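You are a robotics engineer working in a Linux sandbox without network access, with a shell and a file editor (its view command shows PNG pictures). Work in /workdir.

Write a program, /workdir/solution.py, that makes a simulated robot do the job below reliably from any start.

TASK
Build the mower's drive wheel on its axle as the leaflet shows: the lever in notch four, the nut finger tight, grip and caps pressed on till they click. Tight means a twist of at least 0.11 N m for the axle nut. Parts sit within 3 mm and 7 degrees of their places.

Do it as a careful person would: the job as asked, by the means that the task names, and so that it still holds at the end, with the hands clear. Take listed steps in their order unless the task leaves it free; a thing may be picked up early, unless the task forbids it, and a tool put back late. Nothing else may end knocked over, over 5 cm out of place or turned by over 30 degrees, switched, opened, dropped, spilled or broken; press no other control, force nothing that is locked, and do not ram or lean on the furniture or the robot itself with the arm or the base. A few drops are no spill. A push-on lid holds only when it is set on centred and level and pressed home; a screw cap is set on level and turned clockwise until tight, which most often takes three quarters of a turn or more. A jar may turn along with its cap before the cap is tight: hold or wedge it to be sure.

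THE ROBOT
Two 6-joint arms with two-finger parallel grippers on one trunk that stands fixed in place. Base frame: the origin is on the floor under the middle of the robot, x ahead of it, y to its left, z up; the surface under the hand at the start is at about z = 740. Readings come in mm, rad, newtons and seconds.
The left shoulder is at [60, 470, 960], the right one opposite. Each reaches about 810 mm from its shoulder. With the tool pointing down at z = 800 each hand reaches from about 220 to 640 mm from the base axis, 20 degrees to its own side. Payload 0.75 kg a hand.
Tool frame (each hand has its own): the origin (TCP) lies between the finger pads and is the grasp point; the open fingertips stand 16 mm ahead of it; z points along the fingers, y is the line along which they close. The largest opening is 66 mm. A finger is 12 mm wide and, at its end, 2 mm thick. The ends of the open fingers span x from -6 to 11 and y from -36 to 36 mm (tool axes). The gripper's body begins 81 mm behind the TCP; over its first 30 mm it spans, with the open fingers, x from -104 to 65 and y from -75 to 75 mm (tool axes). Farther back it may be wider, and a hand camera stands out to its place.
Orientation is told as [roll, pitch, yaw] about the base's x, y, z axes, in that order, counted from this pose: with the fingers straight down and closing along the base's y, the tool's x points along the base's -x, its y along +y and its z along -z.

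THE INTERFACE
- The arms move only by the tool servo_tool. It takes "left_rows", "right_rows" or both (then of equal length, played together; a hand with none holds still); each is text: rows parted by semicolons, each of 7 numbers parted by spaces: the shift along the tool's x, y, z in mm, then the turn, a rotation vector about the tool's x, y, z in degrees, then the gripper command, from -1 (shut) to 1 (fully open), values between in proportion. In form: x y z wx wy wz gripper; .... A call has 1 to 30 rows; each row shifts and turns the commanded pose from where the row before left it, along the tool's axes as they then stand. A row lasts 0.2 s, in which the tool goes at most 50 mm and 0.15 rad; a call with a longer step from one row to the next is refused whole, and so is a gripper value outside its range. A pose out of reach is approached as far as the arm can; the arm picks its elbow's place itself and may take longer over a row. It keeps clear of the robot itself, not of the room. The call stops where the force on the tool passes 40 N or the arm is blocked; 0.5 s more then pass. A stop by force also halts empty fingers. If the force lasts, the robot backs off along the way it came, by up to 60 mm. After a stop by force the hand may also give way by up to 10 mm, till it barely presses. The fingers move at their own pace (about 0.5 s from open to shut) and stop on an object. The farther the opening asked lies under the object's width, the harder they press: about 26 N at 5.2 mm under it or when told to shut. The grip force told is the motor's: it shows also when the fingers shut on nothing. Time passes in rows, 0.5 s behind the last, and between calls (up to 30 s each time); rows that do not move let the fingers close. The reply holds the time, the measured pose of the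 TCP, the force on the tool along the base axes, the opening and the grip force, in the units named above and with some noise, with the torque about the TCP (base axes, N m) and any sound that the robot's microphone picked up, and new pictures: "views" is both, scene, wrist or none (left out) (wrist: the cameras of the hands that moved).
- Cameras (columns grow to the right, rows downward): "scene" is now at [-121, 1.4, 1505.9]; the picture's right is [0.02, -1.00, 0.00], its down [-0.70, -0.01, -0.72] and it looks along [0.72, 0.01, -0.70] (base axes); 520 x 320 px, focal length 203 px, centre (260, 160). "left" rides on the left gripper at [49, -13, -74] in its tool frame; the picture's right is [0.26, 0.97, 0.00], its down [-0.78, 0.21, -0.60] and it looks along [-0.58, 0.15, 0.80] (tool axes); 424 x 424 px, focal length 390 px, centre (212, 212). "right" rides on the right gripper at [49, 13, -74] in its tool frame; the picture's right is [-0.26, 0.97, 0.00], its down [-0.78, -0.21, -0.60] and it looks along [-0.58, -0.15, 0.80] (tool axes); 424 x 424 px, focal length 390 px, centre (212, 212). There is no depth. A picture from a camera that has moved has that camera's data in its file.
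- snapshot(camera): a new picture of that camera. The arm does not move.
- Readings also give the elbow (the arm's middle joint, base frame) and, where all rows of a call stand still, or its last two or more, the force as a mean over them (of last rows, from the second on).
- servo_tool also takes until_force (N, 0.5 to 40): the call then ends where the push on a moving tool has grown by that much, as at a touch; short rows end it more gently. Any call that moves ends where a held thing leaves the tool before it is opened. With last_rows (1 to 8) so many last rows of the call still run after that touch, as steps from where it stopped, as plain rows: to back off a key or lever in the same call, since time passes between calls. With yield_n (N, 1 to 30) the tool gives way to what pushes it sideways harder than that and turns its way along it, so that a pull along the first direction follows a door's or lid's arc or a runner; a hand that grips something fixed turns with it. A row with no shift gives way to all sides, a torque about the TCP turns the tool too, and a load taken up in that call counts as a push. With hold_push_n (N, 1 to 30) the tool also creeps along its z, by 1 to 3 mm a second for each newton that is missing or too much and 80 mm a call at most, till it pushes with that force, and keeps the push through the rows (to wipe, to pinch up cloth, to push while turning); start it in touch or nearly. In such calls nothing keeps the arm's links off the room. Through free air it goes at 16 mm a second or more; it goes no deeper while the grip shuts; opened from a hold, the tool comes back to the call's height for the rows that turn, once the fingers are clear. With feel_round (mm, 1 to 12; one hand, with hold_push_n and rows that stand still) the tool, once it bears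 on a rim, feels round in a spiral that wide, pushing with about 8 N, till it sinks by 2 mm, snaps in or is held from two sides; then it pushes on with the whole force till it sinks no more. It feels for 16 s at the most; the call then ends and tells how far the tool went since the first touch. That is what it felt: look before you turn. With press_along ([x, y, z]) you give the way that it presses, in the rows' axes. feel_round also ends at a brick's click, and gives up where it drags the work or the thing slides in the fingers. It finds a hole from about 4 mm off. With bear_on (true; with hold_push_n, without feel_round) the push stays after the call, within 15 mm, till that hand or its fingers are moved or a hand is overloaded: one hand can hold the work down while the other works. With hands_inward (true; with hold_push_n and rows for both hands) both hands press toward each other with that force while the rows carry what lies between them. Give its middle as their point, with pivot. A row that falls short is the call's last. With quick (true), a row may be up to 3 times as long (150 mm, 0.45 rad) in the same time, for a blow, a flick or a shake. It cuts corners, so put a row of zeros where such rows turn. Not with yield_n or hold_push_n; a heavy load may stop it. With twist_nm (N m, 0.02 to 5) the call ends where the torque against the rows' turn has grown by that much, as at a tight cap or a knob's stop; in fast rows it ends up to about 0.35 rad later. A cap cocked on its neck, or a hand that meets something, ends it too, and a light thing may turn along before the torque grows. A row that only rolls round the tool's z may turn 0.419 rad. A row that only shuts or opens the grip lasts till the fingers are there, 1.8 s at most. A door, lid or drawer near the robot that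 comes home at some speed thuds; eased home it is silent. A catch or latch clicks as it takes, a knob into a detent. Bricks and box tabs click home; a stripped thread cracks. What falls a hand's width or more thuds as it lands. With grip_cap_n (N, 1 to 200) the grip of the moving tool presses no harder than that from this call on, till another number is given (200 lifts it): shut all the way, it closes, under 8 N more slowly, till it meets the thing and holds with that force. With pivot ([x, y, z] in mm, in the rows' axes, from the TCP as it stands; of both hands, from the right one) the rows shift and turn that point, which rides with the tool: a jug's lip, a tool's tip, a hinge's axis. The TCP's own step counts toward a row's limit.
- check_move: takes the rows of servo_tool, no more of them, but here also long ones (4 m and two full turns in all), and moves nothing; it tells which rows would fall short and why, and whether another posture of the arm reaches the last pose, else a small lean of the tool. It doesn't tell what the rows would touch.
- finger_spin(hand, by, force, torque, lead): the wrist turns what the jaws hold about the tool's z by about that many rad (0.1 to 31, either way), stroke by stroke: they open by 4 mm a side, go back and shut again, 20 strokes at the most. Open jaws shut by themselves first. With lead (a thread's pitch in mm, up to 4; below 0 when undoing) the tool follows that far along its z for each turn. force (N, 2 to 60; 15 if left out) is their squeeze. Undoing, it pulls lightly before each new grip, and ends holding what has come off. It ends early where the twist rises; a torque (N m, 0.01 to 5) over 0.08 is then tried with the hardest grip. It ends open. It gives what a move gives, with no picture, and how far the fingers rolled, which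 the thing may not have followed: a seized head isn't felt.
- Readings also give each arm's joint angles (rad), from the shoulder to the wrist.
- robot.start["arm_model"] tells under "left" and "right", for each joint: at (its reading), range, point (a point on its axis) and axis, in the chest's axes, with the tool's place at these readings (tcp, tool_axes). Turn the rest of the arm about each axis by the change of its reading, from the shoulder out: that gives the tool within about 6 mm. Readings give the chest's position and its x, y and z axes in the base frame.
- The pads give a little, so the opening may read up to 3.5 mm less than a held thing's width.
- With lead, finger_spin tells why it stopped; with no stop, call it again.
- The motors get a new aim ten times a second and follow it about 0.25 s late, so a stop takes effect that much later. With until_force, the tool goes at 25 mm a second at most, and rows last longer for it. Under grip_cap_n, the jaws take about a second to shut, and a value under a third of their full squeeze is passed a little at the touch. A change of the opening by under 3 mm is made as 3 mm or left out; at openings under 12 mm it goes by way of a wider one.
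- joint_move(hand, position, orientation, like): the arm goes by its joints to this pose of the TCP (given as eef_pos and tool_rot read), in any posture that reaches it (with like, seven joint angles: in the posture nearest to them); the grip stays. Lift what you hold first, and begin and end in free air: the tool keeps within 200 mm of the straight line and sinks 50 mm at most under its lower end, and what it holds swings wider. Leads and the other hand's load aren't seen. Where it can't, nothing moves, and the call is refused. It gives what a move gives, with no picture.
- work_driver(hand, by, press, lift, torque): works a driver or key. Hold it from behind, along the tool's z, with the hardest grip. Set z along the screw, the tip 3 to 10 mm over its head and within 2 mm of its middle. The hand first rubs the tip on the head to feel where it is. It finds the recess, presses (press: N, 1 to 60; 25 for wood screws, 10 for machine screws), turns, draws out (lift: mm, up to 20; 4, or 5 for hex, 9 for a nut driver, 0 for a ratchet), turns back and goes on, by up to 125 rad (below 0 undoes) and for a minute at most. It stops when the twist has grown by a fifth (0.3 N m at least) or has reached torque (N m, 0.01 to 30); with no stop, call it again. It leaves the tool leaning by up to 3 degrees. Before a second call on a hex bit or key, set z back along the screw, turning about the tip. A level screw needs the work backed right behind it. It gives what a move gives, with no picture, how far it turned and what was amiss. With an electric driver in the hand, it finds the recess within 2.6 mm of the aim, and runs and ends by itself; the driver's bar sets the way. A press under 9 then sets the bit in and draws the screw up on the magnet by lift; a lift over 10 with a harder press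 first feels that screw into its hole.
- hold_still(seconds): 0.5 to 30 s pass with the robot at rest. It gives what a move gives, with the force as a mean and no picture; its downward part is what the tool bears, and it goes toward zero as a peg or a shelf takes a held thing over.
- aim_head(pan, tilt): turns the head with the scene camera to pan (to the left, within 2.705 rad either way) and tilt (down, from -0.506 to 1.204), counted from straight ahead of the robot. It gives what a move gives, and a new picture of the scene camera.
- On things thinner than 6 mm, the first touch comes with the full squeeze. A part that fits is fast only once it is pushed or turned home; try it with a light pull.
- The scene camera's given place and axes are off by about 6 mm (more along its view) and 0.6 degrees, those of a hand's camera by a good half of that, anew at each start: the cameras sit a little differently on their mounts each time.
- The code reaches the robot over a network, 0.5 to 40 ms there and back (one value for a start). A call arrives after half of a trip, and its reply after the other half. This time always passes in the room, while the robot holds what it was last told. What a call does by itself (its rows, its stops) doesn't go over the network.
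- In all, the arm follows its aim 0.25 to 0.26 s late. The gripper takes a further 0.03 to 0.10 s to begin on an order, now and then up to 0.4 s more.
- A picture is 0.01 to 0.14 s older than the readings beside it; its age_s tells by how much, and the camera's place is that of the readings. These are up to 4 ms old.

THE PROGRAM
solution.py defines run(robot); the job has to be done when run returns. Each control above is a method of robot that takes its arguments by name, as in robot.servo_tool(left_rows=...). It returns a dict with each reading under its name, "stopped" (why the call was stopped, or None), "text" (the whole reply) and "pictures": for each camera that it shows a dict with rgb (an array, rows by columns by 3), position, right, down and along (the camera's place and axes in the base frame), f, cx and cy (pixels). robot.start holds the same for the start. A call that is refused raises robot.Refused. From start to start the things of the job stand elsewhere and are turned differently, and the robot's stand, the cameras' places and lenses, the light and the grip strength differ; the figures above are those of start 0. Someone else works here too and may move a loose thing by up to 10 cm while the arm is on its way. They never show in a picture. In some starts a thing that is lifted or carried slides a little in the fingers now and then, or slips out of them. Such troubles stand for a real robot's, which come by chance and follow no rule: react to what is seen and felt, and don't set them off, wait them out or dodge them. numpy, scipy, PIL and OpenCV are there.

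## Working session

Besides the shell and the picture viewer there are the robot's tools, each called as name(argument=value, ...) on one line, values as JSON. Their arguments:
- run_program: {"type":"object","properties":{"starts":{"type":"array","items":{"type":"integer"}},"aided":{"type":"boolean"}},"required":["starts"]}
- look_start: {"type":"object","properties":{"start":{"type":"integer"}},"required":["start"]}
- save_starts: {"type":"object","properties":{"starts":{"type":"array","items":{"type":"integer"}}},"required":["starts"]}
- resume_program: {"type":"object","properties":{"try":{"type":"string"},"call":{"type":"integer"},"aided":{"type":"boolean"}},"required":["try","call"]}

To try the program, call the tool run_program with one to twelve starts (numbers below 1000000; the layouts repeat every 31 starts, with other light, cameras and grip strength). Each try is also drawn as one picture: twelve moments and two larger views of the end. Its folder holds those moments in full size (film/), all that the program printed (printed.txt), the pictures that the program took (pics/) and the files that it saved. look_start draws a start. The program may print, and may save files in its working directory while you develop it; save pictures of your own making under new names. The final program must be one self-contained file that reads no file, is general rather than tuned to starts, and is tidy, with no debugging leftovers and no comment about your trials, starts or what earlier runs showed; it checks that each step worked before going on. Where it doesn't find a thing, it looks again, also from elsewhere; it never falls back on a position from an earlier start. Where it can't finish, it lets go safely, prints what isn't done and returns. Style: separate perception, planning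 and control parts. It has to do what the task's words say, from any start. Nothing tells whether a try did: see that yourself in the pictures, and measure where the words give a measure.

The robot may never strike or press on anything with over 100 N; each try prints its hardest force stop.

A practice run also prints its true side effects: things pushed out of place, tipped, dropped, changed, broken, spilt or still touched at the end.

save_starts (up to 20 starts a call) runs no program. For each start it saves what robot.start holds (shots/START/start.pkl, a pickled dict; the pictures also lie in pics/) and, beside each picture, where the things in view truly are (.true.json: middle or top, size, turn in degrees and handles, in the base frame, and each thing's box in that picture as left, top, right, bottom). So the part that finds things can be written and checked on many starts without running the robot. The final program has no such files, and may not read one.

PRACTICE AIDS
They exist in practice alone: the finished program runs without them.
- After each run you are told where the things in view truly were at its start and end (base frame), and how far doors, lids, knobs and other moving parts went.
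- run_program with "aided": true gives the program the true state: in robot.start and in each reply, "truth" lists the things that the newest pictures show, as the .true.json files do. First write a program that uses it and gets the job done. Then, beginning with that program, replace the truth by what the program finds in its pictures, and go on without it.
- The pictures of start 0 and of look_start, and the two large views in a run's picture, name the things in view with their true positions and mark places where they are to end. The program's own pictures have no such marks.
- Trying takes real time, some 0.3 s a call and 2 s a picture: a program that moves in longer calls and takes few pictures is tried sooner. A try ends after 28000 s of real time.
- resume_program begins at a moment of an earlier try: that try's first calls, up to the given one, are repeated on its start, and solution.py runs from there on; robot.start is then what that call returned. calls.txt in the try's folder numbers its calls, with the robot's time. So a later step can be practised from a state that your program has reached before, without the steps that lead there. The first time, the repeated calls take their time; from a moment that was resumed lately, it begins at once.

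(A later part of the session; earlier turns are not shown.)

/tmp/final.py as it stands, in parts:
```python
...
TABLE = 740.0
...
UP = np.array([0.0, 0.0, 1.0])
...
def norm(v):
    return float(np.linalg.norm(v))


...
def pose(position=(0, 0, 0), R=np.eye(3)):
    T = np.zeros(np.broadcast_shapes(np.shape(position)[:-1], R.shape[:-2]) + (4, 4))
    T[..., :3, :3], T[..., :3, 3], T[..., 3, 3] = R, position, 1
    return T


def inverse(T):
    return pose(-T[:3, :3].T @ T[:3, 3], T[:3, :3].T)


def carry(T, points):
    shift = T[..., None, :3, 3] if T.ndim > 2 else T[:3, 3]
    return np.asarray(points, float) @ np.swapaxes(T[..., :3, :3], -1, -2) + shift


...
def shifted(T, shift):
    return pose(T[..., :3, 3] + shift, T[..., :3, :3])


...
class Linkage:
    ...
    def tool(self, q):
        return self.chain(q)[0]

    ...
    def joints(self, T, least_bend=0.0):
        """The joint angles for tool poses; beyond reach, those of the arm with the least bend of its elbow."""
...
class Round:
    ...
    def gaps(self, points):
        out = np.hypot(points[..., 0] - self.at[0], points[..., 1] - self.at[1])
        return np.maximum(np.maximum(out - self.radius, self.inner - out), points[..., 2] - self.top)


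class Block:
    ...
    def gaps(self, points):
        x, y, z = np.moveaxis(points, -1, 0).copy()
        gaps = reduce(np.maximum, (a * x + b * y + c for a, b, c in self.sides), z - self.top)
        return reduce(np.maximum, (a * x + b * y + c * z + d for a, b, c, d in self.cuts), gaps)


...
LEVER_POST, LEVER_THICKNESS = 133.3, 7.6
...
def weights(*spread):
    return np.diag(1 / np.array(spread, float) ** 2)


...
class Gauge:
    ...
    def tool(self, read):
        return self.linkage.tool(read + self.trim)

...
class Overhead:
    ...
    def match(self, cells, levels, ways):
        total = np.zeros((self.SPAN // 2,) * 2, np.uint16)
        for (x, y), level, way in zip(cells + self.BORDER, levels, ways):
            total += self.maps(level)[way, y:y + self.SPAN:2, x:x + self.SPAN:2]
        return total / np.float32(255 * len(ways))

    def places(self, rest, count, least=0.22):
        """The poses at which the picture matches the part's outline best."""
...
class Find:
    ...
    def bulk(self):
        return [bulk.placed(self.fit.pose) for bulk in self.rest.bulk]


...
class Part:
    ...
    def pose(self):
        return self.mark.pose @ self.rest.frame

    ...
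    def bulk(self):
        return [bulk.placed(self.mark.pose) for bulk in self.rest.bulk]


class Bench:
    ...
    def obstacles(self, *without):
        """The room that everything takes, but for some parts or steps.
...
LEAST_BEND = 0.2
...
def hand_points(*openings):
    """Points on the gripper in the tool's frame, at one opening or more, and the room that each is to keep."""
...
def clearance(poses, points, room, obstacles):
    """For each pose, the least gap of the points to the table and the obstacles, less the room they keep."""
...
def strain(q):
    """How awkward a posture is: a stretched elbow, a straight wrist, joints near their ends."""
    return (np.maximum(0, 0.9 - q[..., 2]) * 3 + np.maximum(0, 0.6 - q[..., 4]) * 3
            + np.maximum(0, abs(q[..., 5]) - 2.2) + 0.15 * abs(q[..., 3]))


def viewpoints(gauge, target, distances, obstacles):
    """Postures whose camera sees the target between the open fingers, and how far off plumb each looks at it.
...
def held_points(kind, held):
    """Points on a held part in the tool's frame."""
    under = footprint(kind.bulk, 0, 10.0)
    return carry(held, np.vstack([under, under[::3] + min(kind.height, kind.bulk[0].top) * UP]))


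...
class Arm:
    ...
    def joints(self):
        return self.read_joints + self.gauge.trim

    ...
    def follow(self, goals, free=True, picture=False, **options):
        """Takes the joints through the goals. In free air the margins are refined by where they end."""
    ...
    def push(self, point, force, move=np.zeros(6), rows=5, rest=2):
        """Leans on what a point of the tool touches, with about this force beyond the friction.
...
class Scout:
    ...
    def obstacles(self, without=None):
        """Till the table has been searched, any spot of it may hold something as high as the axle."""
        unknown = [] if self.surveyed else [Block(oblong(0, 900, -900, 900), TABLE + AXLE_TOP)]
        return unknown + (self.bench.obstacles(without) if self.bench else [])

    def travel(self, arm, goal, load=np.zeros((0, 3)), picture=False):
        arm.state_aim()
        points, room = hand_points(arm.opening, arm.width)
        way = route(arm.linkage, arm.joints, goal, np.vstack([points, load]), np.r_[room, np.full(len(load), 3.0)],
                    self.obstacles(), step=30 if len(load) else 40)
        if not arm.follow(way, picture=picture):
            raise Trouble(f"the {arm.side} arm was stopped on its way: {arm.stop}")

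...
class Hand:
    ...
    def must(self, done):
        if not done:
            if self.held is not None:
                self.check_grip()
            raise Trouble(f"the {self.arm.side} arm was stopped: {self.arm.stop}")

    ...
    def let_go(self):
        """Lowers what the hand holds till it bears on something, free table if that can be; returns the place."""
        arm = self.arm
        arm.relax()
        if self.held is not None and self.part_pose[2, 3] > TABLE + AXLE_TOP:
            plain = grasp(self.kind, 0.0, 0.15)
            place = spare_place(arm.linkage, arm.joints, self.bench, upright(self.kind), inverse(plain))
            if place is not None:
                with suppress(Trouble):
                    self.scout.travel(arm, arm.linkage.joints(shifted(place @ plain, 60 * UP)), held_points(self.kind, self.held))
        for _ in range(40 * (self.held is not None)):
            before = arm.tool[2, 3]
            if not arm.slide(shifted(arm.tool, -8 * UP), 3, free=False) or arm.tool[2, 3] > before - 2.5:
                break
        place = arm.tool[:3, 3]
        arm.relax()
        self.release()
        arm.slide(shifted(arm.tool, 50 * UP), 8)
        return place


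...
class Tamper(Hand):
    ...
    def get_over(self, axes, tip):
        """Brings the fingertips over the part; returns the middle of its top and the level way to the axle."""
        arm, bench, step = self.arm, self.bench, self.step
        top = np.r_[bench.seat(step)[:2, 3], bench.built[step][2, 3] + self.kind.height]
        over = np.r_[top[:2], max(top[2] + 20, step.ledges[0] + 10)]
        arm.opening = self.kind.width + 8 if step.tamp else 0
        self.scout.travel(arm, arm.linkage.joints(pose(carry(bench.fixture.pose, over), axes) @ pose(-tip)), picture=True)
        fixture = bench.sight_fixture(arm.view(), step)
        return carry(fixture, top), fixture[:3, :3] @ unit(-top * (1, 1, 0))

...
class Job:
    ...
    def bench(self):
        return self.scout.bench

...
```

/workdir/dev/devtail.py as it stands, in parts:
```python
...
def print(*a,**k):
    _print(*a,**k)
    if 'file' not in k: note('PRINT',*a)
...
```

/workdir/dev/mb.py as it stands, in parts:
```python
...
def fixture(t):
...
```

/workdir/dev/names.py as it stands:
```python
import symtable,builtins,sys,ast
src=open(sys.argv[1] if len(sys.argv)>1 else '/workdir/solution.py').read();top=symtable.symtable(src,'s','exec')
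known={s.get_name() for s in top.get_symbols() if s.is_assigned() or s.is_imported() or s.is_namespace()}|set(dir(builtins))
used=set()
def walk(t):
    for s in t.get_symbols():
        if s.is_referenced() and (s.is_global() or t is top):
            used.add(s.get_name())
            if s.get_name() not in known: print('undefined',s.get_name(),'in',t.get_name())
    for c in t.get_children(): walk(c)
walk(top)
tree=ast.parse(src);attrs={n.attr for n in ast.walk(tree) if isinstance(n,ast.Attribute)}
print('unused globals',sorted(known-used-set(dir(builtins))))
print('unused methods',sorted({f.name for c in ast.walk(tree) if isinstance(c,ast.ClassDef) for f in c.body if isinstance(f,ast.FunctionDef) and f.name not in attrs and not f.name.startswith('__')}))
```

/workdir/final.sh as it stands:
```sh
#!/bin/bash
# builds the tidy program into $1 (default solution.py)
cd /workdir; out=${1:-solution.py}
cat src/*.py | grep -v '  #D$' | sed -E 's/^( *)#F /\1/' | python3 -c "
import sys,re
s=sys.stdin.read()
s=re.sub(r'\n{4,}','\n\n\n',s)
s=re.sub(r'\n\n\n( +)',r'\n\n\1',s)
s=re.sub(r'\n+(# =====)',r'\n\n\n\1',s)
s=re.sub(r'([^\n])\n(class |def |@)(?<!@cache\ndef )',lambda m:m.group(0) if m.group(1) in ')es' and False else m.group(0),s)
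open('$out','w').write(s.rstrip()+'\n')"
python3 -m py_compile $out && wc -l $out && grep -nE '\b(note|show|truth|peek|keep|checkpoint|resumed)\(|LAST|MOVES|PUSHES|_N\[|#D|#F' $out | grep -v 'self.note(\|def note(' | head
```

```bash
cd /workdir && sed -n 640,1262p /tmp/final.py
```

```text
# ====================================================================== perception: pictures and edge fits

def sample(image, pixels):
    """The image at any array of pixel places, interpolated."""
    flat = (pixels.reshape(-1, 2) - 0.5).astype(np.float32)
    rows = 1 + len(flat) // 1024
    grid = np.resize(flat, (rows, 1024, 2))
    values = cv2.remap(image, grid, None, cv2.INTER_LINEAR, borderMode=cv2.BORDER_REPLICATE)
    return values.reshape(rows * 1024, -1)[:len(flat)].reshape(pixels.shape[:-1] + image.shape[2:])


def edge_maps(tone):
    """How well each pixel passes for an edge, for eight directions of its normal."""
    gx, gy = (cv2.Sobel(tone, cv2.CV_32F, dx, 1 - dx, scale=0.19) for dx in (1, 0))
    xx, xy, yy = (cv2.transform(product, np.ones((1, 3))) for product in (gx * gx, gx * gy, gy * gy))
    maps = []
    for angle in np.arange(8) * math.pi / 8:
        c, s = math.cos(angle), math.sin(angle)
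        across = c * c * xx + 2 * c * s * xy + s * s * yy
        maps.append(cv2.GaussianBlur(across / (4 * (xx + yy) - 3 * across + 0.5 ** 2), (0, 0), 1.0))
    return np.array(maps)


def direction_bins(normals):
    return np.round(np.arctan2(normals[..., 1], normals[..., 0]) * 8 / math.pi).astype(int) % 8


class View:
    """A picture with the pose of its camera, and the bodies (shape, pose) known to stand in the way."""

    def __init__(self, picture, camera=None, screens=()):
        self.rgb = np.asarray(picture["rgb"])
        self.focal = float(picture["f"])
        self.centre = np.array([picture["cx"], picture["cy"]], float)
        self.size = np.array(self.rgb.shape[1::-1])
        self.camera = camera_pose(picture) if camera is None else camera
        self.screens = list(screens)
        self.tone = cv2.GaussianBlur(np.sqrt(self.rgb.astype(np.float32) + 6), (0, 0), 0.6)

    @cached_property
    def edge_maps(self):
        return edge_maps(self.tone)

    @property
    def eye(self):
        return self.camera[:3, 3]

    def project(self, points):
        local = carry(inverse(self.camera), points)
        return local[..., :2] / np.maximum(local[..., 2:], 1.0) * self.focal + self.centre

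    def rays(self, pixels):
        flat = (np.asarray(pixels, float) - self.centre) / self.focal
        return unit(np.concatenate([flat, np.ones_like(flat[..., :1])], -1) @ self.camera[:3, :3].T)

    def on_level(self, pixels, height):
        rays = self.rays(pixels)
        return self.eye + rays * (height - self.eye[2]) / np.minimum(rays[..., 2:], -1e-3)

    def framed(self, pixels, margin=3):
        return ((pixels > margin) & (pixels < self.size - margin)).all(-1)

    def unhidden(self, points, bodies):
        shown = np.ones(len(points), bool)
        way = self.eye - points
        reach, ray = np.linalg.norm(way, axis=1), unit(way)
        for shape, T in bodies:
            if shown.any():
                shown[shown] = shape.hit(T, points[shown], ray[shown]) > reach[shown] - 15
        return shown

    def sees(self, points, bodies=()):
        """Which points are in the picture and hidden by no known body."""
        shown = self.framed(self.project(points))
        shown[shown] = self.unhidden(points[shown], [*bodies, *self.screens])
        return shown

    def normals(self, points, tangents):
        along = unit(self.project(points + 0.05 * tangents) - self.project(points))
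        return np.stack([-along[..., 1], along[..., 0]], -1)

    def contrast(self, pixels, normals, steps):
        """The colour step across each edge sample, at each of `steps` pixels along its normal."""
        line = np.r_[steps[0] - 1, steps[0] - 0.5, steps, steps[-1] + 0.5, steps[-1] + 1]
        places = pixels[:, None] + line[:, None] * normals[:, None]
        aside = np.c_[normals[:, 1], -normals[:, 0]][:, None]
        tone = sum(sample(self.tone, places + k * aside) for k in (-1.2, 0, 1.2)) / 3
        return np.linalg.norm(tone[:, 3:-1] - tone[:, 1:-3], axis=-1)


def camera_pose(picture):
    axes = np.array([picture["right"], picture["down"], picture["along"]], float).T
    left, _, right = np.linalg.svd(axes)
    return pose(picture["position"], left @ right)


@dataclass
class Fit:
    """A pose found in a picture.

    `support` is the share of `count` edge samples that the picture bears out, and `weakest` that share for the
    direction in which it is least. `unbiased` is the pose by the picture alone, and `weight` tells how firmly
    the picture holds it.
    """
    pose: np.ndarray
    support: float = 0.0
    weakest: float = 0.0
    count: int = 0
    weight: np.ndarray = field(default_factory=lambda: np.zeros((6, 6)))
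    unbiased: np.ndarray = None


def visible_edges(view, shape, T, bodies=(), pitch=3.0):
    spacing = pitch * norm(view.eye - T[:3, 3]) / view.focal
    points, tangents = shape.edges(T, view.eye, spacing)
    shown = view.sees(carry(T, points), [(shape, T), *bodies])
    return points[shown], tangents[shown]


def share_in_sight(view, shape, T, bodies=()):
    """The share of a shape's near side that is in the picture and behind nothing else."""
    points = carry(T, shape.edges(T, view.eye, 4.0)[0])
    points = points[view.unhidden(points, [(shape, T)])]
    return float(view.sees(points, bodies).mean()) if len(points) else 0.0


def match_edges(view, points, tangents, reach):
    """For each edge sample: its pixel, its normal, how far off the picture's edge lies, and that edge's worth."""
    pixels, normals = view.project(points), view.normals(points, tangents)
    steps = np.arange(-math.ceil(reach) - 1, math.ceil(reach) + 1.1, 0.5)
    contrast = view.contrast(pixels, normals, steps)
    left, middle, right = contrast[:, :-2], contrast[:, 1:-1], contrast[:, 2:]
    worth = middle ** 2 / (middle ** 2 + 0.45 ** 2) * ((middle >= left) & (middle > right))
    best = np.argmax(worth * middle ** 0.3 * np.exp(-0.5 * (steps[1:-1] / (0.6 * reach)) ** 2), axis=1)
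    row = np.arange(len(points))
    left, middle, right = left[row, best], middle[row, best], right[row, best]
    gap = steps[1:-1][best] + 0.25 * np.clip((right - left) / np.maximum(2 * middle - left - right, 1e-6), -1, 1)
    return pixels, normals, gap, worth[row, best]


def pixel_rates(view, points, normals, origin):
    """How fast each sample moves along its normal as the shape shifts, and turns about its origin."""
    local = carry(inverse(view.camera), points)
    slope = np.c_[normals, -(normals * local[:, :2]).sum(1) / local[:, 2]] * view.focal / local[:, 2:]
    slope = slope @ view.camera[:3, :3].T
    return np.c_[slope, np.cross(points - origin, slope)]


def weights(*spread):
    return np.diag(1 / np.array(spread, float) ** 2)


def fit_edges(view, shape, start, prior, expected=None, bodies=(), reaches=(5, 3, 2, 1.5)):
    """Moves a shape from `start` onto the picture's edges; `prior` weighs its offset from `expected`."""
    T, expected = start, start if expected is None else expected
    for reach in reaches:
        own, own_tangents = visible_edges(view, shape, T, bodies)
        if len(own) < 12:
            return Fit(start)
        for _ in range(3):
            points = carry(T, own)
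            _, normals, gap, worth = match_edges(view, points, own_tangents @ T[:3, :3].T, reach)
            rates = pixel_rates(view, points, normals, T[:3, 3])
            step = np.zeros(6)
            for _ in range(3):
                trust = worth / (1 + ((gap - rates @ step) / (0.35 * reach)) ** 2) / (0.9 * reach) ** 2
                weight = rates.T @ (rates * trust[:, None])
                step = np.linalg.solve(weight + prior, rates.T @ (trust * gap) - prior @ offset(T, expected))
            T = nudged(T, step)
    borne_out = worth * np.exp(-0.5 * ((gap - rates @ step) / 0.8) ** 2)
    facing = (normals @ arc(1, 0, 157.5, 8).T) ** 4
    return Fit(T, float(borne_out.mean()), float((borne_out @ facing / (facing.sum(0) + 0.5)).min()), len(own), weight,
               nudged(T, np.linalg.solve(weight + 0.02 * prior, prior @ offset(T, expected))))


def seek(view, shape, T, radius, bodies=(), stride=2):
    """The shape slid across the picture, by up to `radius` pixels, to where its edges match best."""
    own, tangents = visible_edges(view, shape, T, bodies, pitch=4.0)
    if len(own) < 12:
        return T
    thin = slice(None, None, 1 + len(own) // 400)
    points, tangents = carry(T, own[thin]), tangents[thin] @ T[:3, :3].T
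    pixels, normals = view.project(points).astype(int), view.normals(points, tangents)
    way = direction_bins(normals)
    span = int(radius // stride) * stride
    maps = np.pad(view.edge_maps, ((0, 0), (span, span), (span, span)), constant_values=0.15)
    score = sum(maps[w, v:v + 2 * span + 1:stride, u:u + 2 * span + 1:stride] for w, (u, v) in zip(way, pixels))
    shifts = np.arange(-span, span + 1, stride)
    score = score * (1 - 0.12 * (shifts[:, None] ** 2 + shifts ** 2) / radius ** 2)
    row, column = np.unravel_index(np.argmax(score), score.shape)
    middle = pixels.mean(0)
    R = swing(view.rays(middle), view.rays(middle + (shifts[column], shifts[row])))
    return shifted(T, (R - np.eye(3)) @ (points.mean(0) - view.eye))


# ====================================================================== perception: calibration

ON_TABLE = weights(30, 30, 0.25, 0.002, 0.002, 0.4)


class Gauge:
    """Turns one arm's readings into true poses, by the errors of its joints and of its camera's mount."""

    SPREAD = np.r_[0.02, 0.015, 0.02, 0.04, 0.04, 0.04, 4, 4, 4, 0.006, 0.006, 0.006]

    def __init__(self, linkage, tool, picture):
        self.linkage, self.picture = linkage, picture
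        self.given_mount = inverse(tool) @ camera_pose(picture)
        self.errors = np.zeros(12)

    @property
    def trim(self):
        return self.errors[:6]

    @property
    def mount(self):
        return nudged(self.given_mount, self.errors[6:])

    def tool(self, read):
        return self.linkage.tool(read + self.trim)

    def open_hand(self):
        """A view that tells what the open fingers hide."""
        return HandView(self.picture, self, np.zeros(6), OPENING)

    def rates(self, read, point):
        """How a point seen by the camera shifts and turns with each error."""
        tool = self.tool(read)
        axes, lever = tool[:3, :3], point - (tool @ self.mount)[:3, 3]
        by_mount = np.block([[axes, np.cross(axes.T, lever).T], [np.zeros((3, 3)), axes]])
        return np.hstack([self.linkage.rates(read + self.trim, point), by_mount])


class HandView(View):
    """A picture of a hand's camera, placed by that arm's gauge."""

    def __init__(self, picture, gauge, read, opening):
        super().__init__(picture)
        self.gauge, self.read, self.opening = gauge, read, opening
        self.place()

    def place(self):
        self.tool = self.gauge.tool(self.read)
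        self.camera = self.tool @ self.gauge.mount
        self.screens = [(finger_shape(self.opening), self.tool)]

    @cached_property
    def openness(self):
        """For each pixel, how many pixels it is from the fingers and the picture's border."""
        mask = np.pad(np.ones(self.size[::-1] - 2, np.uint8), 1)
        for finger in self.screens[0][0].solids:
            corners = self.project(carry(self.tool, finger.corners)).astype(np.int32)
            cv2.fillConvexPoly(mask, cv2.convexHull(corners), 0)
        return cv2.distanceTransform(mask, cv2.DIST_L2, 3)


class Mark:
    """The pose of something that stands still; `prior` weighs its offset from where it was first taken to be."""

    def __init__(self, T, prior=ON_TABLE):
        self.pose = self.expected = T
        self.prior = prior


def softened(view, fit, size):
    """A fit's weight, allowing for what is unknown of the arm's pose and of the shape, which is `size` across."""
    ray = fit.pose[:3, 3] - view.eye
    doubt = np.diag(np.r_[np.full(3, 0.2), np.full(3, 0.001 + 0.4 / size)] ** 2)
    doubt[:3, :3] += np.outer(ray, ray) * (0.2 / size) ** 2
    return fit.weight @ np.linalg.inv(np.eye(6) + doubt @ fit.weight)


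class Survey:
    """Finds the errors of both arms and the poses of all marks together, from every sighting so far."""

    def __init__(self, gauges):
        self.gauges, self.sightings = list(gauges), []

    def add(self, view, mark, fit, size):
        self.sightings.append((view.gauge, view.read, mark, inverse(view.camera) @ fit.unbiased,
                               softened(view, fit, size)))

    def solve(self, rounds=2):
        marks = list(dict.fromkeys(sighting[2] for sighting in self.sightings))
        first = dict(zip(self.gauges, range(0, 24, 12))) | {mark: 24 + 6 * i for i, mark in enumerate(marks)}
        prior = block_diag(*[weights(*Gauge.SPREAD)] * 2, *(mark.prior for mark in marks))
        for _ in range(rounds):
            drift = np.concatenate([gauge.errors for gauge in self.gauges]
                                   + [offset(mark.pose, mark.expected) for mark in marks])
            terms = []
            for gauge, read, mark, seen, weight in self.sightings:
                T = gauge.tool(read) @ gauge.mount @ seen
                columns = np.r_[first[gauge] + np.arange(12), first[mark] + np.arange(6)]
                terms.append((columns, np.hstack([gauge.rates(read, T[:3, 3]), -np.eye(6)]),
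                              offset(T, mark.pose), weight))
            step = self.robust_step(terms, prior, drift)
            for gauge in self.gauges:
                gauge.errors = gauge.errors + step[first[gauge]:first[gauge] + 12]
            for mark in marks:
                mark.pose = nudged(mark.pose, step[first[mark]:first[mark] + 6])

    @staticmethod
    def robust_step(terms, prior, drift):
        trust = np.ones(len(terms))
        for _ in range(4):
            normal, pull = prior.copy(), prior @ drift
            for share, (columns, rates, miss, weight) in zip(trust, terms):
                normal[np.ix_(columns, columns)] += share * rates.T @ weight @ rates
                pull[columns] += share * rates.T @ weight @ miss
            step = -np.linalg.solve(normal, pull)
            left = [(miss + rates @ step[columns], weight) for columns, rates, miss, weight in terms]
            trust = np.array([1 / (1 + miss @ weight @ miss / 12) for miss, weight in left])
        return step


# ====================================================================== perception: finding things

FAINT, DOUBTFUL, SURE = 0.33, 0.45, 0.62


def chroma(rgb):
    """Red and blue against green, which shadows leave nearly unchanged."""
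    logs = np.log(rgb.astype(np.float32) + 4)
    return logs[..., (0, 2)] - logs[..., 1:2]


def spot_fixture(view):
    """The fixture's rough pose in a picture of the scene camera, by its red plate; None if it doesn't show."""
    cell, half = 4.0, 36
    x, y = np.meshgrid(np.arange(120, 850, cell), np.arange(-600, 600, cell))
    red = sample(chroma(view.rgb), view.project(np.stack([x, y, np.full_like(x, TABLE + PLATE_TOP)], -1)))[..., 0]
    red = np.clip((red - np.median(red) - 0.1) / 0.25, 0, 1).astype(np.float32)
    foot, best = np.array(FOOT), (0.5, None)
    for angle in np.radians(np.arange(0, 360, 4)):
        plate, below = np.zeros((2, 2 * half + 1, 2 * half + 1), np.uint8)
        for mask, outline in ((plate, PLATE), (below, foot)):
            cv2.fillPoly(mask, [np.round(outline @ turn_z(angle)[:2, :2].T / cell + half).astype(np.int32)], 1)
        around = cv2.dilate(plate | below, np.ones((7, 7), np.uint8)) - (plate | below)
        score = cv2.filter2D(red, -1, plate / plate.sum() - around / around.sum())
        at = np.unravel_index(np.argmax(score), score.shape)
        if score[at] > best[0]:
            best = score[at], pose([x[at], y[at], TABLE], turn_z(angle))
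    return best[1]


def spot_board(view, fixture):
    """The pose of the leaflet's board behind the fixture, by its outline; None if it doesn't show."""
    sides = [line_samples(a, b, 15) for a, b in zip(BOARD, np.roll(BOARD, -1, 0))]
    points, tangents = (np.vstack(column) for column in zip(*sides))
    x, y = grid(np.arange(-200, 201, 5), np.arange(150, 351, 5))
    best = FAINT, None
    for turn in np.radians(np.arange(-21, 22, 1.5)):
        poses = fixture @ pose(np.c_[x, y, 0 * x], turn_z(turn))
        middle = poses[len(poses) // 2]
        ways = direction_bins(view.normals(carry(middle, points), tangents @ middle[:3, :3].T))
        u, v = np.moveaxis(np.clip(view.project(carry(poses, points)), 0, view.size - 1).astype(int), -1, 0)
        scores = view.edge_maps[ways, v, u].mean(1)
        if scores.max() > best[0]:
            best = scores.max(), poses[np.argmax(scores)]
    return best[1]


def fit_fixture(view, T, reach):
    """The fixture's pose in a hand's picture, where it shows up to `reach` pixels from T."""
    fits = []
    for angle in (0, -0.07, 0.07) if reach > 30 else (0,):
        start = seek(view, FIXTURE, nudged(T, np.r_[0, 0, 0, 0, 0, angle]), reach)
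        fits.append(fit_edges(view, FIXTURE, start, weights(10, 10, 10, 0.05, 0.05, 0.05), reaches=(9, 6, 4, 3, 2, 1.5)))
    return max(fits, key=lambda fit: fit.support)


class Overhead:
    """A hand's picture laid flat as if seen from straight above, in cells of 1 mm, to search it for outlines."""

    SPAN, BORDER, UNSEEN = 460, 150, 25

    def __init__(self, view, taken):
        self.view, self.taken, self.levels, self.rooms = view, taken, {}, {}
        corner = view.on_level(view.centre, TABLE)[:2] - self.SPAN / 2
        x, y = np.meshgrid(*(start + np.arange(self.SPAN) for start in corner))
        self.cells = np.stack([x, y, np.full_like(x, TABLE)], -1)

    def maps(self, level):
        """The edge maps of the plane at this height, from 0 to 255."""
        if level not in self.levels:
            pixels = self.view.project(self.cells + level * UP)
            maps = (255 * edge_maps(sample(self.view.tone, pixels))).astype(np.uint8)
            maps[:, sample(self.view.openness, pixels) < 5] = self.UNSEEN
            self.levels[level] = np.pad(maps, ((0, 0), (self.BORDER,) * 2, (self.BORDER,) * 2),
                                        constant_values=self.UNSEEN)
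        return self.levels[level]

    def room(self, floor):
        if floor not in self.rooms:
            self.rooms[floor] = has_room(self.cells[2::4, 2::4], floor, self.taken).repeat(2, 0).repeat(2, 1)
        return self.rooms[floor]

    def match(self, cells, levels, ways):
        total = np.zeros((self.SPAN // 2,) * 2, np.uint16)
        for (x, y), level, way in zip(cells + self.BORDER, levels, ways):
            total += self.maps(level)[way, y:y + self.SPAN:2, x:x + self.SPAN:2]
        return total / np.float32(255 * len(ways))

    def places(self, rest, count, least=0.22):
        """The poses at which the picture matches the part's outline best."""
        room, found = self.room(rest.floor), []
        if not room.any():
            return found
        turns, outlines = outlines_of(rest)
        scores = [self.match(*outline) for outline in outlines]
        score, best = np.max(scores, axis=0) * room, np.argmax(scores, axis=0)
        while len(found) < count and score.max() > least:
            y, x = np.unravel_index(np.argmax(score), score.shape)
            found.append(pose(self.cells[2 * y, 2 * x], turn_z(turns[best[y, x]])))
            cv2.circle(score, (int(x), int(y)), int(rest.kind.radius), 0, -1)
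        return found


@cache
def outlines_of(rest):
    """A part's distinct turns, and its outline from above in each: cells, their heights, their normals' directions."""
    eye, on_its_side = np.array([0.1, 0, 5000]), abs(rest.frame[2, 2]) < 0.5
    points, tangents = rest.shape.edges(np.eye(4), eye, 1.0)
    shown = np.isinf(rest.shape.hit(np.eye(4), points, unit(eye - points))) & (abs(tangents[:, 2]) < 0.8)
    shown &= points[:, 2] > rest.floor + 7 if on_its_side else abs(points[:, 2] - rest.level) < 4.5
    thin = np.flatnonzero(shown)[::1 + shown.sum() // 90]
    points, normals = points[thin], np.cross(tangents[thin], UP)
    levels = 4 * np.round((points[:, 2] if on_its_side else np.full(len(thin), rest.level)) / 4)
    arc_step = 9.0 if rest.kind.wide else 3.0
    count = max(1, math.ceil(rest.period * np.linalg.norm(points[:, :2], axis=1).max() / arc_step))
    turns = np.arange(count) * rest.period / count
    return turns, [(np.round(points @ R.T)[:, :2].astype(int), levels, direction_bins(normals @ R.T))
                   for R in turn_z(turns)]


def table_tint(view):
    tints = chroma(view.rgb[::4, ::4])[view.openness[::4, ::4] > 3]
    green = tints[(tints[:, 0] < -0.06) & (tints[:, 1] < 0.05)]
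    return np.median(green, axis=0) if len(green) > 300 else np.array([-0.35, -0.18])


def shows_table(view, points):
    """Which points show the table's green, and which of them are in the open at all."""
    pixels = view.project(points)
    tint = chroma(sample(view.rgb, pixels)) - table_tint(view)
    in_open = sample(view.openness, pixels) > 4
    return in_open & (abs(tint) < (0.16, 0.2)).all(-1), in_open


@lru_cache(4)
def blobs_of(view):
    """The outlines of the patches that stand out whole from the table's colour."""
    tint = chroma(cv2.GaussianBlur(view.rgb, (0, 0), 0.8)) - table_tint(view)
    mask = (np.linalg.norm(tint / (0.16, 0.2), axis=-1) > 1.2) & (view.openness > 1)
    mask = cv2.morphologyEx(mask.astype(np.uint8), cv2.MORPH_OPEN, np.ones((3, 3), np.uint8))
    outlines = [line[:, 0] for line in cv2.findContours(mask, cv2.RETR_LIST, cv2.CHAIN_APPROX_NONE)[0]]
    return [cv2.convexHull(line.astype(np.float32) + 0.5)[:, 0] for line in outlines
            if cv2.contourArea(line, True) < -40 and view.openness[line[:, 1], line[:, 0]].min() > 3]


def silhouette(view, rest, T):
    return cv2.convexHull(view.project(carry(T, rest.shape.edges(T, view.eye, 3.0)[0])).astype(np.float32))[:, 0]


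def centroid(outline):
    moments = cv2.moments(outline)
    return np.array([moments["m10"], moments["m01"]]) / moments["m00"]


def overlap(one, other):
    """The share of two convex outlines' area that they have in common."""
    common = cv2.intersectConvexConvex(one, other)[0]
    return common / (cv2.contourArea(one) + cv2.contourArea(other) - common)


def blob_places(view, rest, taken):
    """The poses at which a small part's silhouette is most like one of the patches on the table."""
    found, turns = [], np.arange(0, rest.period + 0.01, 0.1)
    for blob in blobs_of(view):
        middle = view.on_level(centroid(blob), TABLE + rest.bulk[0].top / 2)
        size = math.sqrt(cv2.contourArea(blob)) * norm(middle - view.eye) / view.focal
        if not 0.5 < size / rest.kind.radius < 3.5 or not has_room(middle * (1, 1, 0) + TABLE * UP, 0, taken):
            continue
        poses, likeness = pose((*middle[:2], TABLE), turn_z(turns)), []
        for T in poses:
            T[:3, 3] += middle - view.on_level(centroid(silhouette(view, rest, T)), middle[2])
            likeness.append(overlap(silhouette(view, rest, T), blob))
        likeness = np.array(likeness)
        found += list(poses[(likeness >= np.maximum(np.roll(likeness, 1), np.roll(likeness, -1)))
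                            & (likeness > max(0.6, likeness.max() - 0.1))])
    return found


def covered_colours(view, kind, T, bodies=()):
    """The colours of some of the pixels that a part would cover."""
    pixels = np.clip(view.project(carry(T, kind.shape.edges(T, view.eye, 3.0)[0])), 0, view.size)
    pixels = np.transpose(grid(*np.linspace(pixels.min(0), pixels.max(0), 24).T))
    rays = view.rays(pixels)
    depth = kind.shape.hit(T, view.eye, rays)
    shown = np.isfinite(depth) & (sample(view.openness, pixels) > 2)
    for shape, place in bodies:
        shown &= shape.hit(place, view.eye, rays) > depth - 1
    return sample(view.rgb, pixels)[shown]


def off_colour(view, kind, T):
    """How far the colour of the pixels that a part would cover is from the part's."""
    colours = covered_colours(view, kind, T)
    if len(colours) < 10:
        return 1.0
    tint = chroma(colours.mean(0)) - table_tint(view)
    least, most = np.reshape(kind.tint, (2, 2)).T
    return norm(tint - np.clip(tint, least, most))


def seal_evidence(view, kind, T, bodies):
    """Rings on one axle have much the same edges; but a bearing shows its red seal, and the steel washer hides it."""
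    telling = kind is BEARING or kind is STEEL_WASHER and T[2, 3] < TABLE + SHOULDER + 2.5
    colours = covered_colours(view, kind, T, bodies) if telling else []
    if len(colours) < 10:
        return 0.0
    red = np.mean(chroma(colours)[:, 0] - table_tint(view)[0] > 0.7)
    return np.interp(red, (0.03, 0.18), (-0.3, 0)) if kind is BEARING else np.interp(red, (0.08, 0.2), (0.1, -0.2))


def wrong_way_round(view, kind, T):
    """How plainly a small cap shows the mouth of its bore where its closed top ought to be."""
    if not kind.mouth or T[:3, 2] @ unit(view.eye - T[:3, 3]) < 0.65:
        return 0.0
    mouth = Shape(Turned([(kind.mouth, kind.height), (0, kind.height)]))
    return max(0.0, fit_edges(view, mouth, T, weights(1, 1, 1, 0.02, 0.02, 0.02), reaches=(6, 3, 1.5)).support - 0.3)


def turned_to_hole(view, T):
    """The shield at T, turned to where the picture shows its outer hole; None if that doesn't show."""
    turns = np.radians(np.arange(0, 360, 1.5))
    poses = T @ pose(R=turn_z(turns))
    points, tangents = circle_samples(np.array([SHAFT_X, 0, 2]), 10.45, 2.7)
    points, tangents = carry(poses, points), tangents @ np.swapaxes(poses[:, :3, :3], 1, 2)
    u, v = np.moveaxis(np.clip(view.project(points), 0, view.size - 1).astype(int), -1, 0)
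    match = (view.edge_maps[direction_bins(view.normals(points, tangents)), v, u] * (view.openness[v, u] > 2)).mean(1)
    best = np.argmax(match)
    rival = match[abs(wrap(turns - turns[best])) > 0.3].max()
    return poses[best] if match[best] > max(0.2, 1.6 * rival) else None


def green_around(view, rest, T):
    """The share of a part's near surroundings that shows the table."""
    points = carry(T, footprint(rest.bulk, 9, 8.0))
    points = points[np.min([bulk.placed(T).gaps(points) for bulk in rest.bulk], axis=0) > 5]
    green, in_open = shows_table(view, points[view.unhidden(points, [(rest.shape, T)])])
    return (green.sum() + 2) / (in_open.sum() + 2)


@dataclass(eq=False)
class Find:
    """A part as one picture shows it."""
    rest: Rest
    view: HandView
    fit: Fit
    score: float = 0.0

    def is_like(self, other):
        return other.rest is self.rest and norm((other.fit.pose - self.fit.pose)[:3, 3]) < 10

    @property
    def bulk(self):
        return [bulk.placed(self.fit.pose) for bulk in self.rest.bulk]


def examine(view, rest, T, reach=5, bodies=(), least_share=0.7):
    """How well a picture bears out a part lying within `reach` pixels of T."""
    seen, top = (carry(place, rest.level * UP) for place in (seek(view, rest.shape, T, reach, bodies, stride=1), T))
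    start = shifted(T, view.on_level(view.project(seen), top[2]) - top)
    refine = partial(fit_edges, view, rest.shape, prior=weights(3, 3, 1, 0.01, 0.01, 0.15), bodies=bodies,
                     reaches=(5, 3, 2, 1.5) if rest.kind.wide else (2.5, 1.5))
    fit = refine(start)
    if fit.support < FAINT:
        return Find(rest, view, fit)
    turned = turned_to_hole(view, fit.pose) if rest.kind is SHIELD else fit.pose
    if rest.kind is SHIELD and turned is not None:
        fit = refine(turned)
    score = (min(fit.support, fit.weakest + 0.2) - off_colour(view, rest.kind, fit.pose @ rest.frame)
             - wrong_way_round(view, rest.kind, fit.pose @ rest.frame)
             - 0.5 * max(0, least_share - share_in_sight(view, rest.shape, fit.pose, bodies))
             - (0.05 + 0.07 * rest.lying if rest.floor else 0.5 * max(0, 0.5 - green_around(view, rest, fit.pose))))
    if rest.lying and not rest.floor:
        likeness = max((overlap(silhouette(view, rest, fit.pose), blob) for blob in blobs_of(view)), default=0)
        score += np.interp(likeness, (0.65, 0.85), (0, 0.25)) * np.interp(score, (0.3, 0.7), (1, 0))
    return Find(rest, view, fit, score if turned is not None else min(score, DOUBTFUL + 0.06))


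def has_room(places, floor, taken):
    """Which places of the table keep off the room already taken; on a higher floor, something must bear them."""
    def gaps(bulks, height):
        return reduce(np.minimum, (bulk.gaps(places + height * UP) for bulk in bulks), np.full(places.shape[:-1], np.inf))

    if not floor:
        return gaps(taken, 0) > 4
    return (gaps([bulk for bulk in taken if abs(bulk.top - TABLE - floor) < 3], 0) < 0) & (gaps(taken, floor + 9) > 4)


class Search:
    """What the pictures show of some wanted kinds of part, outside the room already taken."""

    def __init__(self, wanted, rests, taken):
        self.wanted, self.rests, self.taken = wanted, rests, taken
        self.finds, self.checks = [], []

    def scan(self, view):
        overhead = Overhead(view, self.taken)
        finds = [examine(view, rest, T) for rest in self.rests for T in overhead.places(rest, 2 if rest.kind.wide else 5)]
        finds += [examine(view, rest, T, 2) for rest in self.rests if rest.lying and not rest.floor and not rest.kind.wide
                  for T in blob_places(view, rest, self.taken)]
        self.finds += [find for find in finds if find.score > DOUBTFUL]

    def check(self, find, view):
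        """Puts a find to the test of a close view."""
        closer = examine(view, find.rest, find.fit.pose, 14, least_share=0.3)
        self.checks.append((find, closer.score))
        if closer.score > FAINT + 0.05:
            self.finds.append(closer)
```

```bash
cd /workdir && awk 'length>120{print FNR": "length": "$0}' /tmp/final.py; python3 -m pycodestyle --max-line-length=125 /tmp/final.py 2>&1 | head; python3 -m pyflakes /tmp/final.py 2>&1 | head
```

```text
485: 122:         top = [(radius, height - chamfer), (radius - chamfer, height), (bore + chamfer, height), (bore, height - chamfer)]
498: 123:     Shape(Slab(np.vstack([arc(14.05, 40, 320, 17), arc(9.05, -90, 90, 9, (133.7, 0))]), 0, LEVER_THICKNESS, [(0, 0, 6.5)]),
511: 124:     Shape(Turned([(4.4, 19), (4.4, 1.2), (5.6, 0), (10, 0), (11.05, 1.05), (11.05, 24), (7, 28.2), (0, 28.2)], faint=(0,))),
518: 122: SLEEVE = Kind("spacer sleeve", ring(8.4, 6.45, 19.7), 8.5, 20, 20, (0, 0.33, -0.1, 0.3), width=17, low=9, reversible=True)
1007: 121:         fits.append(fit_edges(view, FIXTURE, start, weights(10, 10, 10, 0.05, 0.05, 0.05), reaches=(9, 6, 4, 3, 2, 1.5)))
1235: 122:         return reduce(np.minimum, (bulk.gaps(places + height * UP) for bulk in bulks), np.full(places.shape[:-1], np.inf))
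1251: 122:         finds = [examine(view, rest, T) for rest in self.rests for T in overhead.places(rest, 2 if rest.kind.wide else 5)]
1252: 122:         finds += [examine(view, rest, T, 2) for rest in self.rests if rest.lying and not rest.floor and not rest.kind.wide
1433: 123:     tilts = [middle @ pose(R=rotation((*axis, 0))) @ inverse(middle) for angle in angles for axis in arc(angle, 0, 315, 8)]
1591: 124:     places = gauge.linkage.shoulder * (1, 1, 0) + np.c_[out * np.cos(bearing), out * np.sin(bearing), 0 * out + TABLE + 215]
1674: 131:         costs[good] = np.where(tight > 2.5 * reserve - 2.5, np.maximum(strain(low[good]), strain(high[good])) * 0.5 + 2 * lean ** 2
1675: 123:                                + 0.4 * slant ** 2 + np.maximum(0, 1 - wide / 10) + cramped + np.maximum(0, -tight), np.inf)
1784: 122:     goal = station(linkages, kind, seat, others + [bulk.placed(seat) for bulk in kind.bulk], step.depth - step.short + 16)
1837: 122:     out = np.min([np.linalg.norm((middle + 25 * ways - linkage.shoulder)[:, :2], axis=1) for linkage in linkages], axis=0)
1848: 122:     return next((shift for shift in shifts if all(bulk.gaps(outline + shift).min() > 0 for bulk in obstacles)), shifts[0])
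2118: 121:         """Takes a point of the tool to a height by the shoulder joint alone: its way is then exact, however it jerks."""
2153: 123:             pressed = self.push(point, asked * along, self.linkage.joints(lower, LEAST_BEND) - self.joints, rows=4, rest=3)
2281: 121:         q, slant, distance = viewpoints(gauge, carry(bench.fixture.pose, (15, 0, 30)), (240, 280, 320), self.obstacles())
2319: 125:             doubtful = [find for find in chosen if (lost or search.standing(find) < SURE) and len(search.verdicts(find)) < 2]
2395: 126:             if opening > self.kind.width + 12 and clearance(tool[None], *hand_points(opening), self.bench.obstacles())[0] > 5:
2560: 130:                     self.scout.travel(arm, arm.linkage.joints(shifted(place @ plain, 60 * UP)), held_points(self.kind, self.held))
2619: 121:         """A part that has swung round in the fingers asks for a pose of the hand that may be blocked or out of reach."""
2654: 135:         self.must(self.arm.follow(self.arm.linkage.joints(np.array(list(map(self.tool_for, heights, turns))), LEAST_BEND), free=False))
2703: 122:         self.scout.travel(arm, arm.linkage.joints(pose(carry(bench.fixture.pose, over), axes) @ pose(-tip)), picture=True)
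3005: 123:                 if step.tamp is not None and (drives > 1 or step.tight and not (step.clicks and self.rig.clicks > clicks)):
python3.13: No module named pycodestyle
python3.13: No module named pyflakes
```

```bash
cd /workdir && python3 - <<'E'
import glob
def fix(old,new):
    hits=[f for f in glob.glob('src/*.py') if old in open(f).read()]
    assert len(hits)==1 and open(hits[0]).read().count(old)==1,(old,hits)
    s=open(hits[0]).read();open(hits[0],'w').write(s.replace(old,new))
fix('''top = [(radius, height - chamfer), (radius - chamfer, height), (bore + chamfer, height), (bore, height - chamfer)]''',
'''top = [(radius, height - chamfer), (radius - chamfer, height),
               (bore + chamfer, height), (bore, height - chamfer)]''')
fix('''9, (133.7, 0))]), 0, LEVER_THICKNESS, [(0, 0, 6.5)]),''','''9, (133.7, 0))]),
               0, LEVER_THICKNESS, [(0, 0, 6.5)]),''')
fix('''(7, 28.2), (0, 28.2)], faint=(0,))),''','''(7, 28.2), (0, 28.2)],
                 faint=(0,))),''')
fix('''(0, 0.33, -0.1, 0.3), width=17, low=9, reversible=True)''','''(0, 0.33, -0.1, 0.3),
              width=17, low=9, reversible=True)''')
fix('''weights(10, 10, 10, 0.05, 0.05, 0.05), reaches=(9, 6, 4, 3, 2, 1.5)))''','''weights(10, 10, 10, 0.05, 0.05, 0.05),
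                              reaches=(9, 6, 4, 3, 2, 1.5)))''')
fix('''(bulk.gaps(places + height * UP) for bulk in bulks), np.full(''','''(bulk.gaps(places + height * UP) for bulk in bulks),
                      np.full(''')
fix('''for rest in self.rests for T in overhead.places(rest, 2 if rest.kind.wide else 5)]''','''for rest in self.rests
                 for T in overhead.places(rest, 2 if rest.kind.wide else 5)]''')
fix('''for rest in self.rests if rest.lying and not rest.floor and not rest.kind.wide
                  for T in''','''for rest in self.rests
                  if rest.lying and not rest.floor and not rest.kind.wide for T in''')
fix('''@ inverse(middle) for angle in angles for axis''','''@ inverse(middle)
             for angle in angles for axis''')
fix('''    places = gauge.linkage.shoulder * (1, 1, 0) + np.c_[out * np.cos(bearing), out * np.sin(bearing), 0 * out + TABLE + 215]
''','''    places = np.c_[out * np.cos(bearing), out * np.sin(bearing), 0 * out + TABLE + 215]
    places += gauge.linkage.shoulder * (1, 1, 0)
''')
fix('''        costs[good] = np.where(tight > 2.5 * reserve - 2.5, np.maximum(strain(low[good]), strain(high[good])) * 0.5 + 2 * lean ** 2
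                               + 0.4 * slant ** 2 + np.maximum(0, 1 - wide / 10) + cramped + np.maximum(0, -tight), np.inf)
''','''        awkward = np.maximum(strain(low[good]), strain(high[good])) * 0.5 + 2 * lean ** 2 + 0.4 * slant ** 2
        narrow = np.maximum(0, 1 - wide / 10) + cramped + np.maximum(0, -tight)
        costs[good] = np.where(tight > 2.5 * reserve - 2.5, awkward + narrow, np.inf)
''')
fix('''for bulk in kind.bulk], step.depth - step.short + 16)''','''for bulk in kind.bulk],
                   step.depth - step.short + 16)''')
fix('''    out = np.min([np.linalg.norm((middle + 25 * ways - linkage.shoulder)[:, :2], axis=1) for linkage in linkages], axis=0)
''','''    out = np.min([np.hypot(*(middle + 25 * ways - linkage.shoulder).T[:2]) for linkage in linkages], axis=0)
''')
fix('''    return next((shift for shift in shifts if all(bulk.gaps(outline + shift).min() > 0 for bulk in obstacles)), shifts[0])
''','''    free = (shift for shift in shifts if all(bulk.gaps(outline + shift).min() > 0 for bulk in obstacles))
    return next(free, shifts[0])
''')
fix('''"""Takes a point of the tool to a height by the shoulder joint alone: its way is then exact, however it jerks."""''',
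'''"""Takes a point of the tool to a height by the shoulder alone: its way is then exact, however it jerks."""''')
fix('''            pressed = self.push(point, asked * along, self.linkage.joints(lower, LEAST_BEND) - self.joints, rows=4, rest=3)
''','''            move = self.linkage.joints(lower, LEAST_BEND) - self.joints
            pressed = self.push(point, asked * along, move, rows=4, rest=3)
''')
fix('''        q, slant, distance = viewpoints(gauge, carry(bench.fixture.pose, (15, 0, 30)), (240, 280, 320), self.obstacles())
''','''        middle = carry(bench.fixture.pose, (15, 0, 30))
        q, slant, distance = viewpoints(gauge, middle, (240, 280, 320), self.obstacles())
''')
fix('''[find for find in chosen if (lost or search''','''[find for find in chosen
                        if (lost or search''')
fix('''            if opening > self.kind.width + 12 and clearance(tool[None], *hand_points(opening), self.bench.obstacles())[0] > 5:
''','''            room = clearance(tool[None], *hand_points(opening), self.bench.obstacles())[0]
            if opening > self.kind.width + 12 and room > 5:
''')
fix('''                with suppress(Trouble):
                    self.scout.travel(arm, arm.linkage.joints(shifted(place @ plain, 60 * UP)), held_points(self.kind, self.held))
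''','''                over = arm.linkage.joints(shifted(place @ plain, 60 * UP))
                with suppress(Trouble):
                    self.scout.travel(arm, over, held_points(self.kind, self.held))
''')
fix('''"""A part that has swung round in the fingers asks for a pose of the hand that may be blocked or out of reach."""''',
'''"""A part that has swung in the fingers asks for a pose of the hand that may be blocked or out of reach."""''')
fix('''        self.must(self.arm.follow(self.arm.linkage.joints(np.array(list(map(self.tool_for, heights, turns))), LEAST_BEND), free=False))
''','''        tools = np.array(list(map(self.tool_for, heights, turns)))
        self.must(self.arm.follow(self.arm.linkage.joints(tools, LEAST_BEND), free=False))
''')
fix('''        over = np.r_[top[:2], max(top[2] + 20, step.ledges[0] + 10)]
''','''        over = carry(bench.fixture.pose, np.r_[top[:2], max(top[2] + 20, step.ledges[0] + 10)])
''')
fix('''pose(carry(bench.fixture.pose, over), axes) @ pose(-tip)), picture''','''pose(over, axes) @ pose(-tip)), picture''')
fix('''                if step.tamp is not None and (drives > 1 or step.tight and not (step.clicks and self.rig.clicks > clicks)):
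''','''                clicked = step.clicks and self.rig.clicks > clicks
                if step.tamp is not None and (drives > 1 or step.tight and not clicked):
''')
E
./final.sh /tmp/final.py; python3 dev/names.py /tmp/final.py; awk 'length>120{print FNR": "length": "$0}' /tmp/final.py; sed -n 1262,1300p /tmp/final.py; grep -n -i "start [0-9]\|run [0-9]\|trial\|earlier\|layout" /tmp/final.py; python3 - <<'E'
import re
L=open('/tmp/final.py').read().split('\n')
for i,l in enumerate(L):
    if re.match(r'(def |class |@)',l) and not L[i-1].startswith('@') and not (L[i-1]=='' and (L[i-2]=='' or L[i-2].startswith('# ==='))): print('blank?',i+1,l)
    if l.endswith(' '): print('trail',i+1)
    if re.match(r'    (def |@)',l) and not L[i-1].startswith('    @') and L[i-1]!='' and not L[i-1].startswith(('class','def')): print('meth',i+1,l)
E
tail -25 /tmp/final.py
```

```text
3064 /tmp/final.py
unused globals ['run']
unused methods []

    def check(self, find, view):
        """Puts a find to the test of a close view."""
        closer = examine(view, find.rest, find.fit.pose, 14, least_share=0.3)
        self.checks.append((find, closer.score))
        if closer.score > FAINT + 0.05:
            self.finds.append(closer)

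    def verdicts(self, find):
        return [score for checked, score in self.checks if find.is_like(checked)]

    def standing(self, find):
        return np.mean([find.score, *self.verdicts(find)])

    def best(self):
        """The best finds that keep off each other, at most one for each part that is wanted."""
        chosen, wanted, taken = [], list(self.wanted), list(self.taken)
        for find in sorted(self.finds, key=lambda find: -self.standing(find) - 0.15 * find.rest.kind.wide):
            if (find.rest.kind in wanted and self.standing(find) > DOUBTFUL - 0.03
                    and has_room(find.fit.pose[:3, 3], find.rest.floor, taken)):
                chosen.append(find)
                wanted.remove(find.rest.kind)
                taken += find.bulk
        return chosen


# ====================================================================== perception: what is where

class Part:
    """A loose part."""

    def __init__(self, rest, T):
        self.kind, self.rest = rest.kind, rest
        self.mark = Mark(pose((*T[:2, 3], TABLE), turn_z(heading(T))))
        self.failed_grasps = []

    @property
    def pose(self):
        return self.mark.pose @ self.rest.frame
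meth 1239     def gaps(bulks, height):
                if sum(isinstance(trouble, Missing) for trouble in troubles) > 2:
                    raise
                with suppress(Trouble):
                    self.recover(step, troubles)
        raise Trouble(f"the {step.kind.name} could not be seated")

    def withdraw(self):
        """Lets go of whatever is held, and takes the hands away."""
        with suppress(Trouble, self.rig.robot.Refused):
            self.free_hand()
        with suppress(Trouble, self.rig.robot.Refused):
            self.scout.use(None)


def run(robot):
    job, left = Job(robot), list(STEPS)
    try:
        job.survey()
        while left:
            job.build(left[0])
            left.pop(0)
    except (Trouble, robot.Refused) as trouble:
        print(f"Stopping: {trouble}")
    job.withdraw()
    print("Not done: " + ", ".join(step.kind.name for step in left) if left else "The wheel is built.")
```

```bash
cd /workdir && ./final.sh
```

```text
3064 solution.py
```

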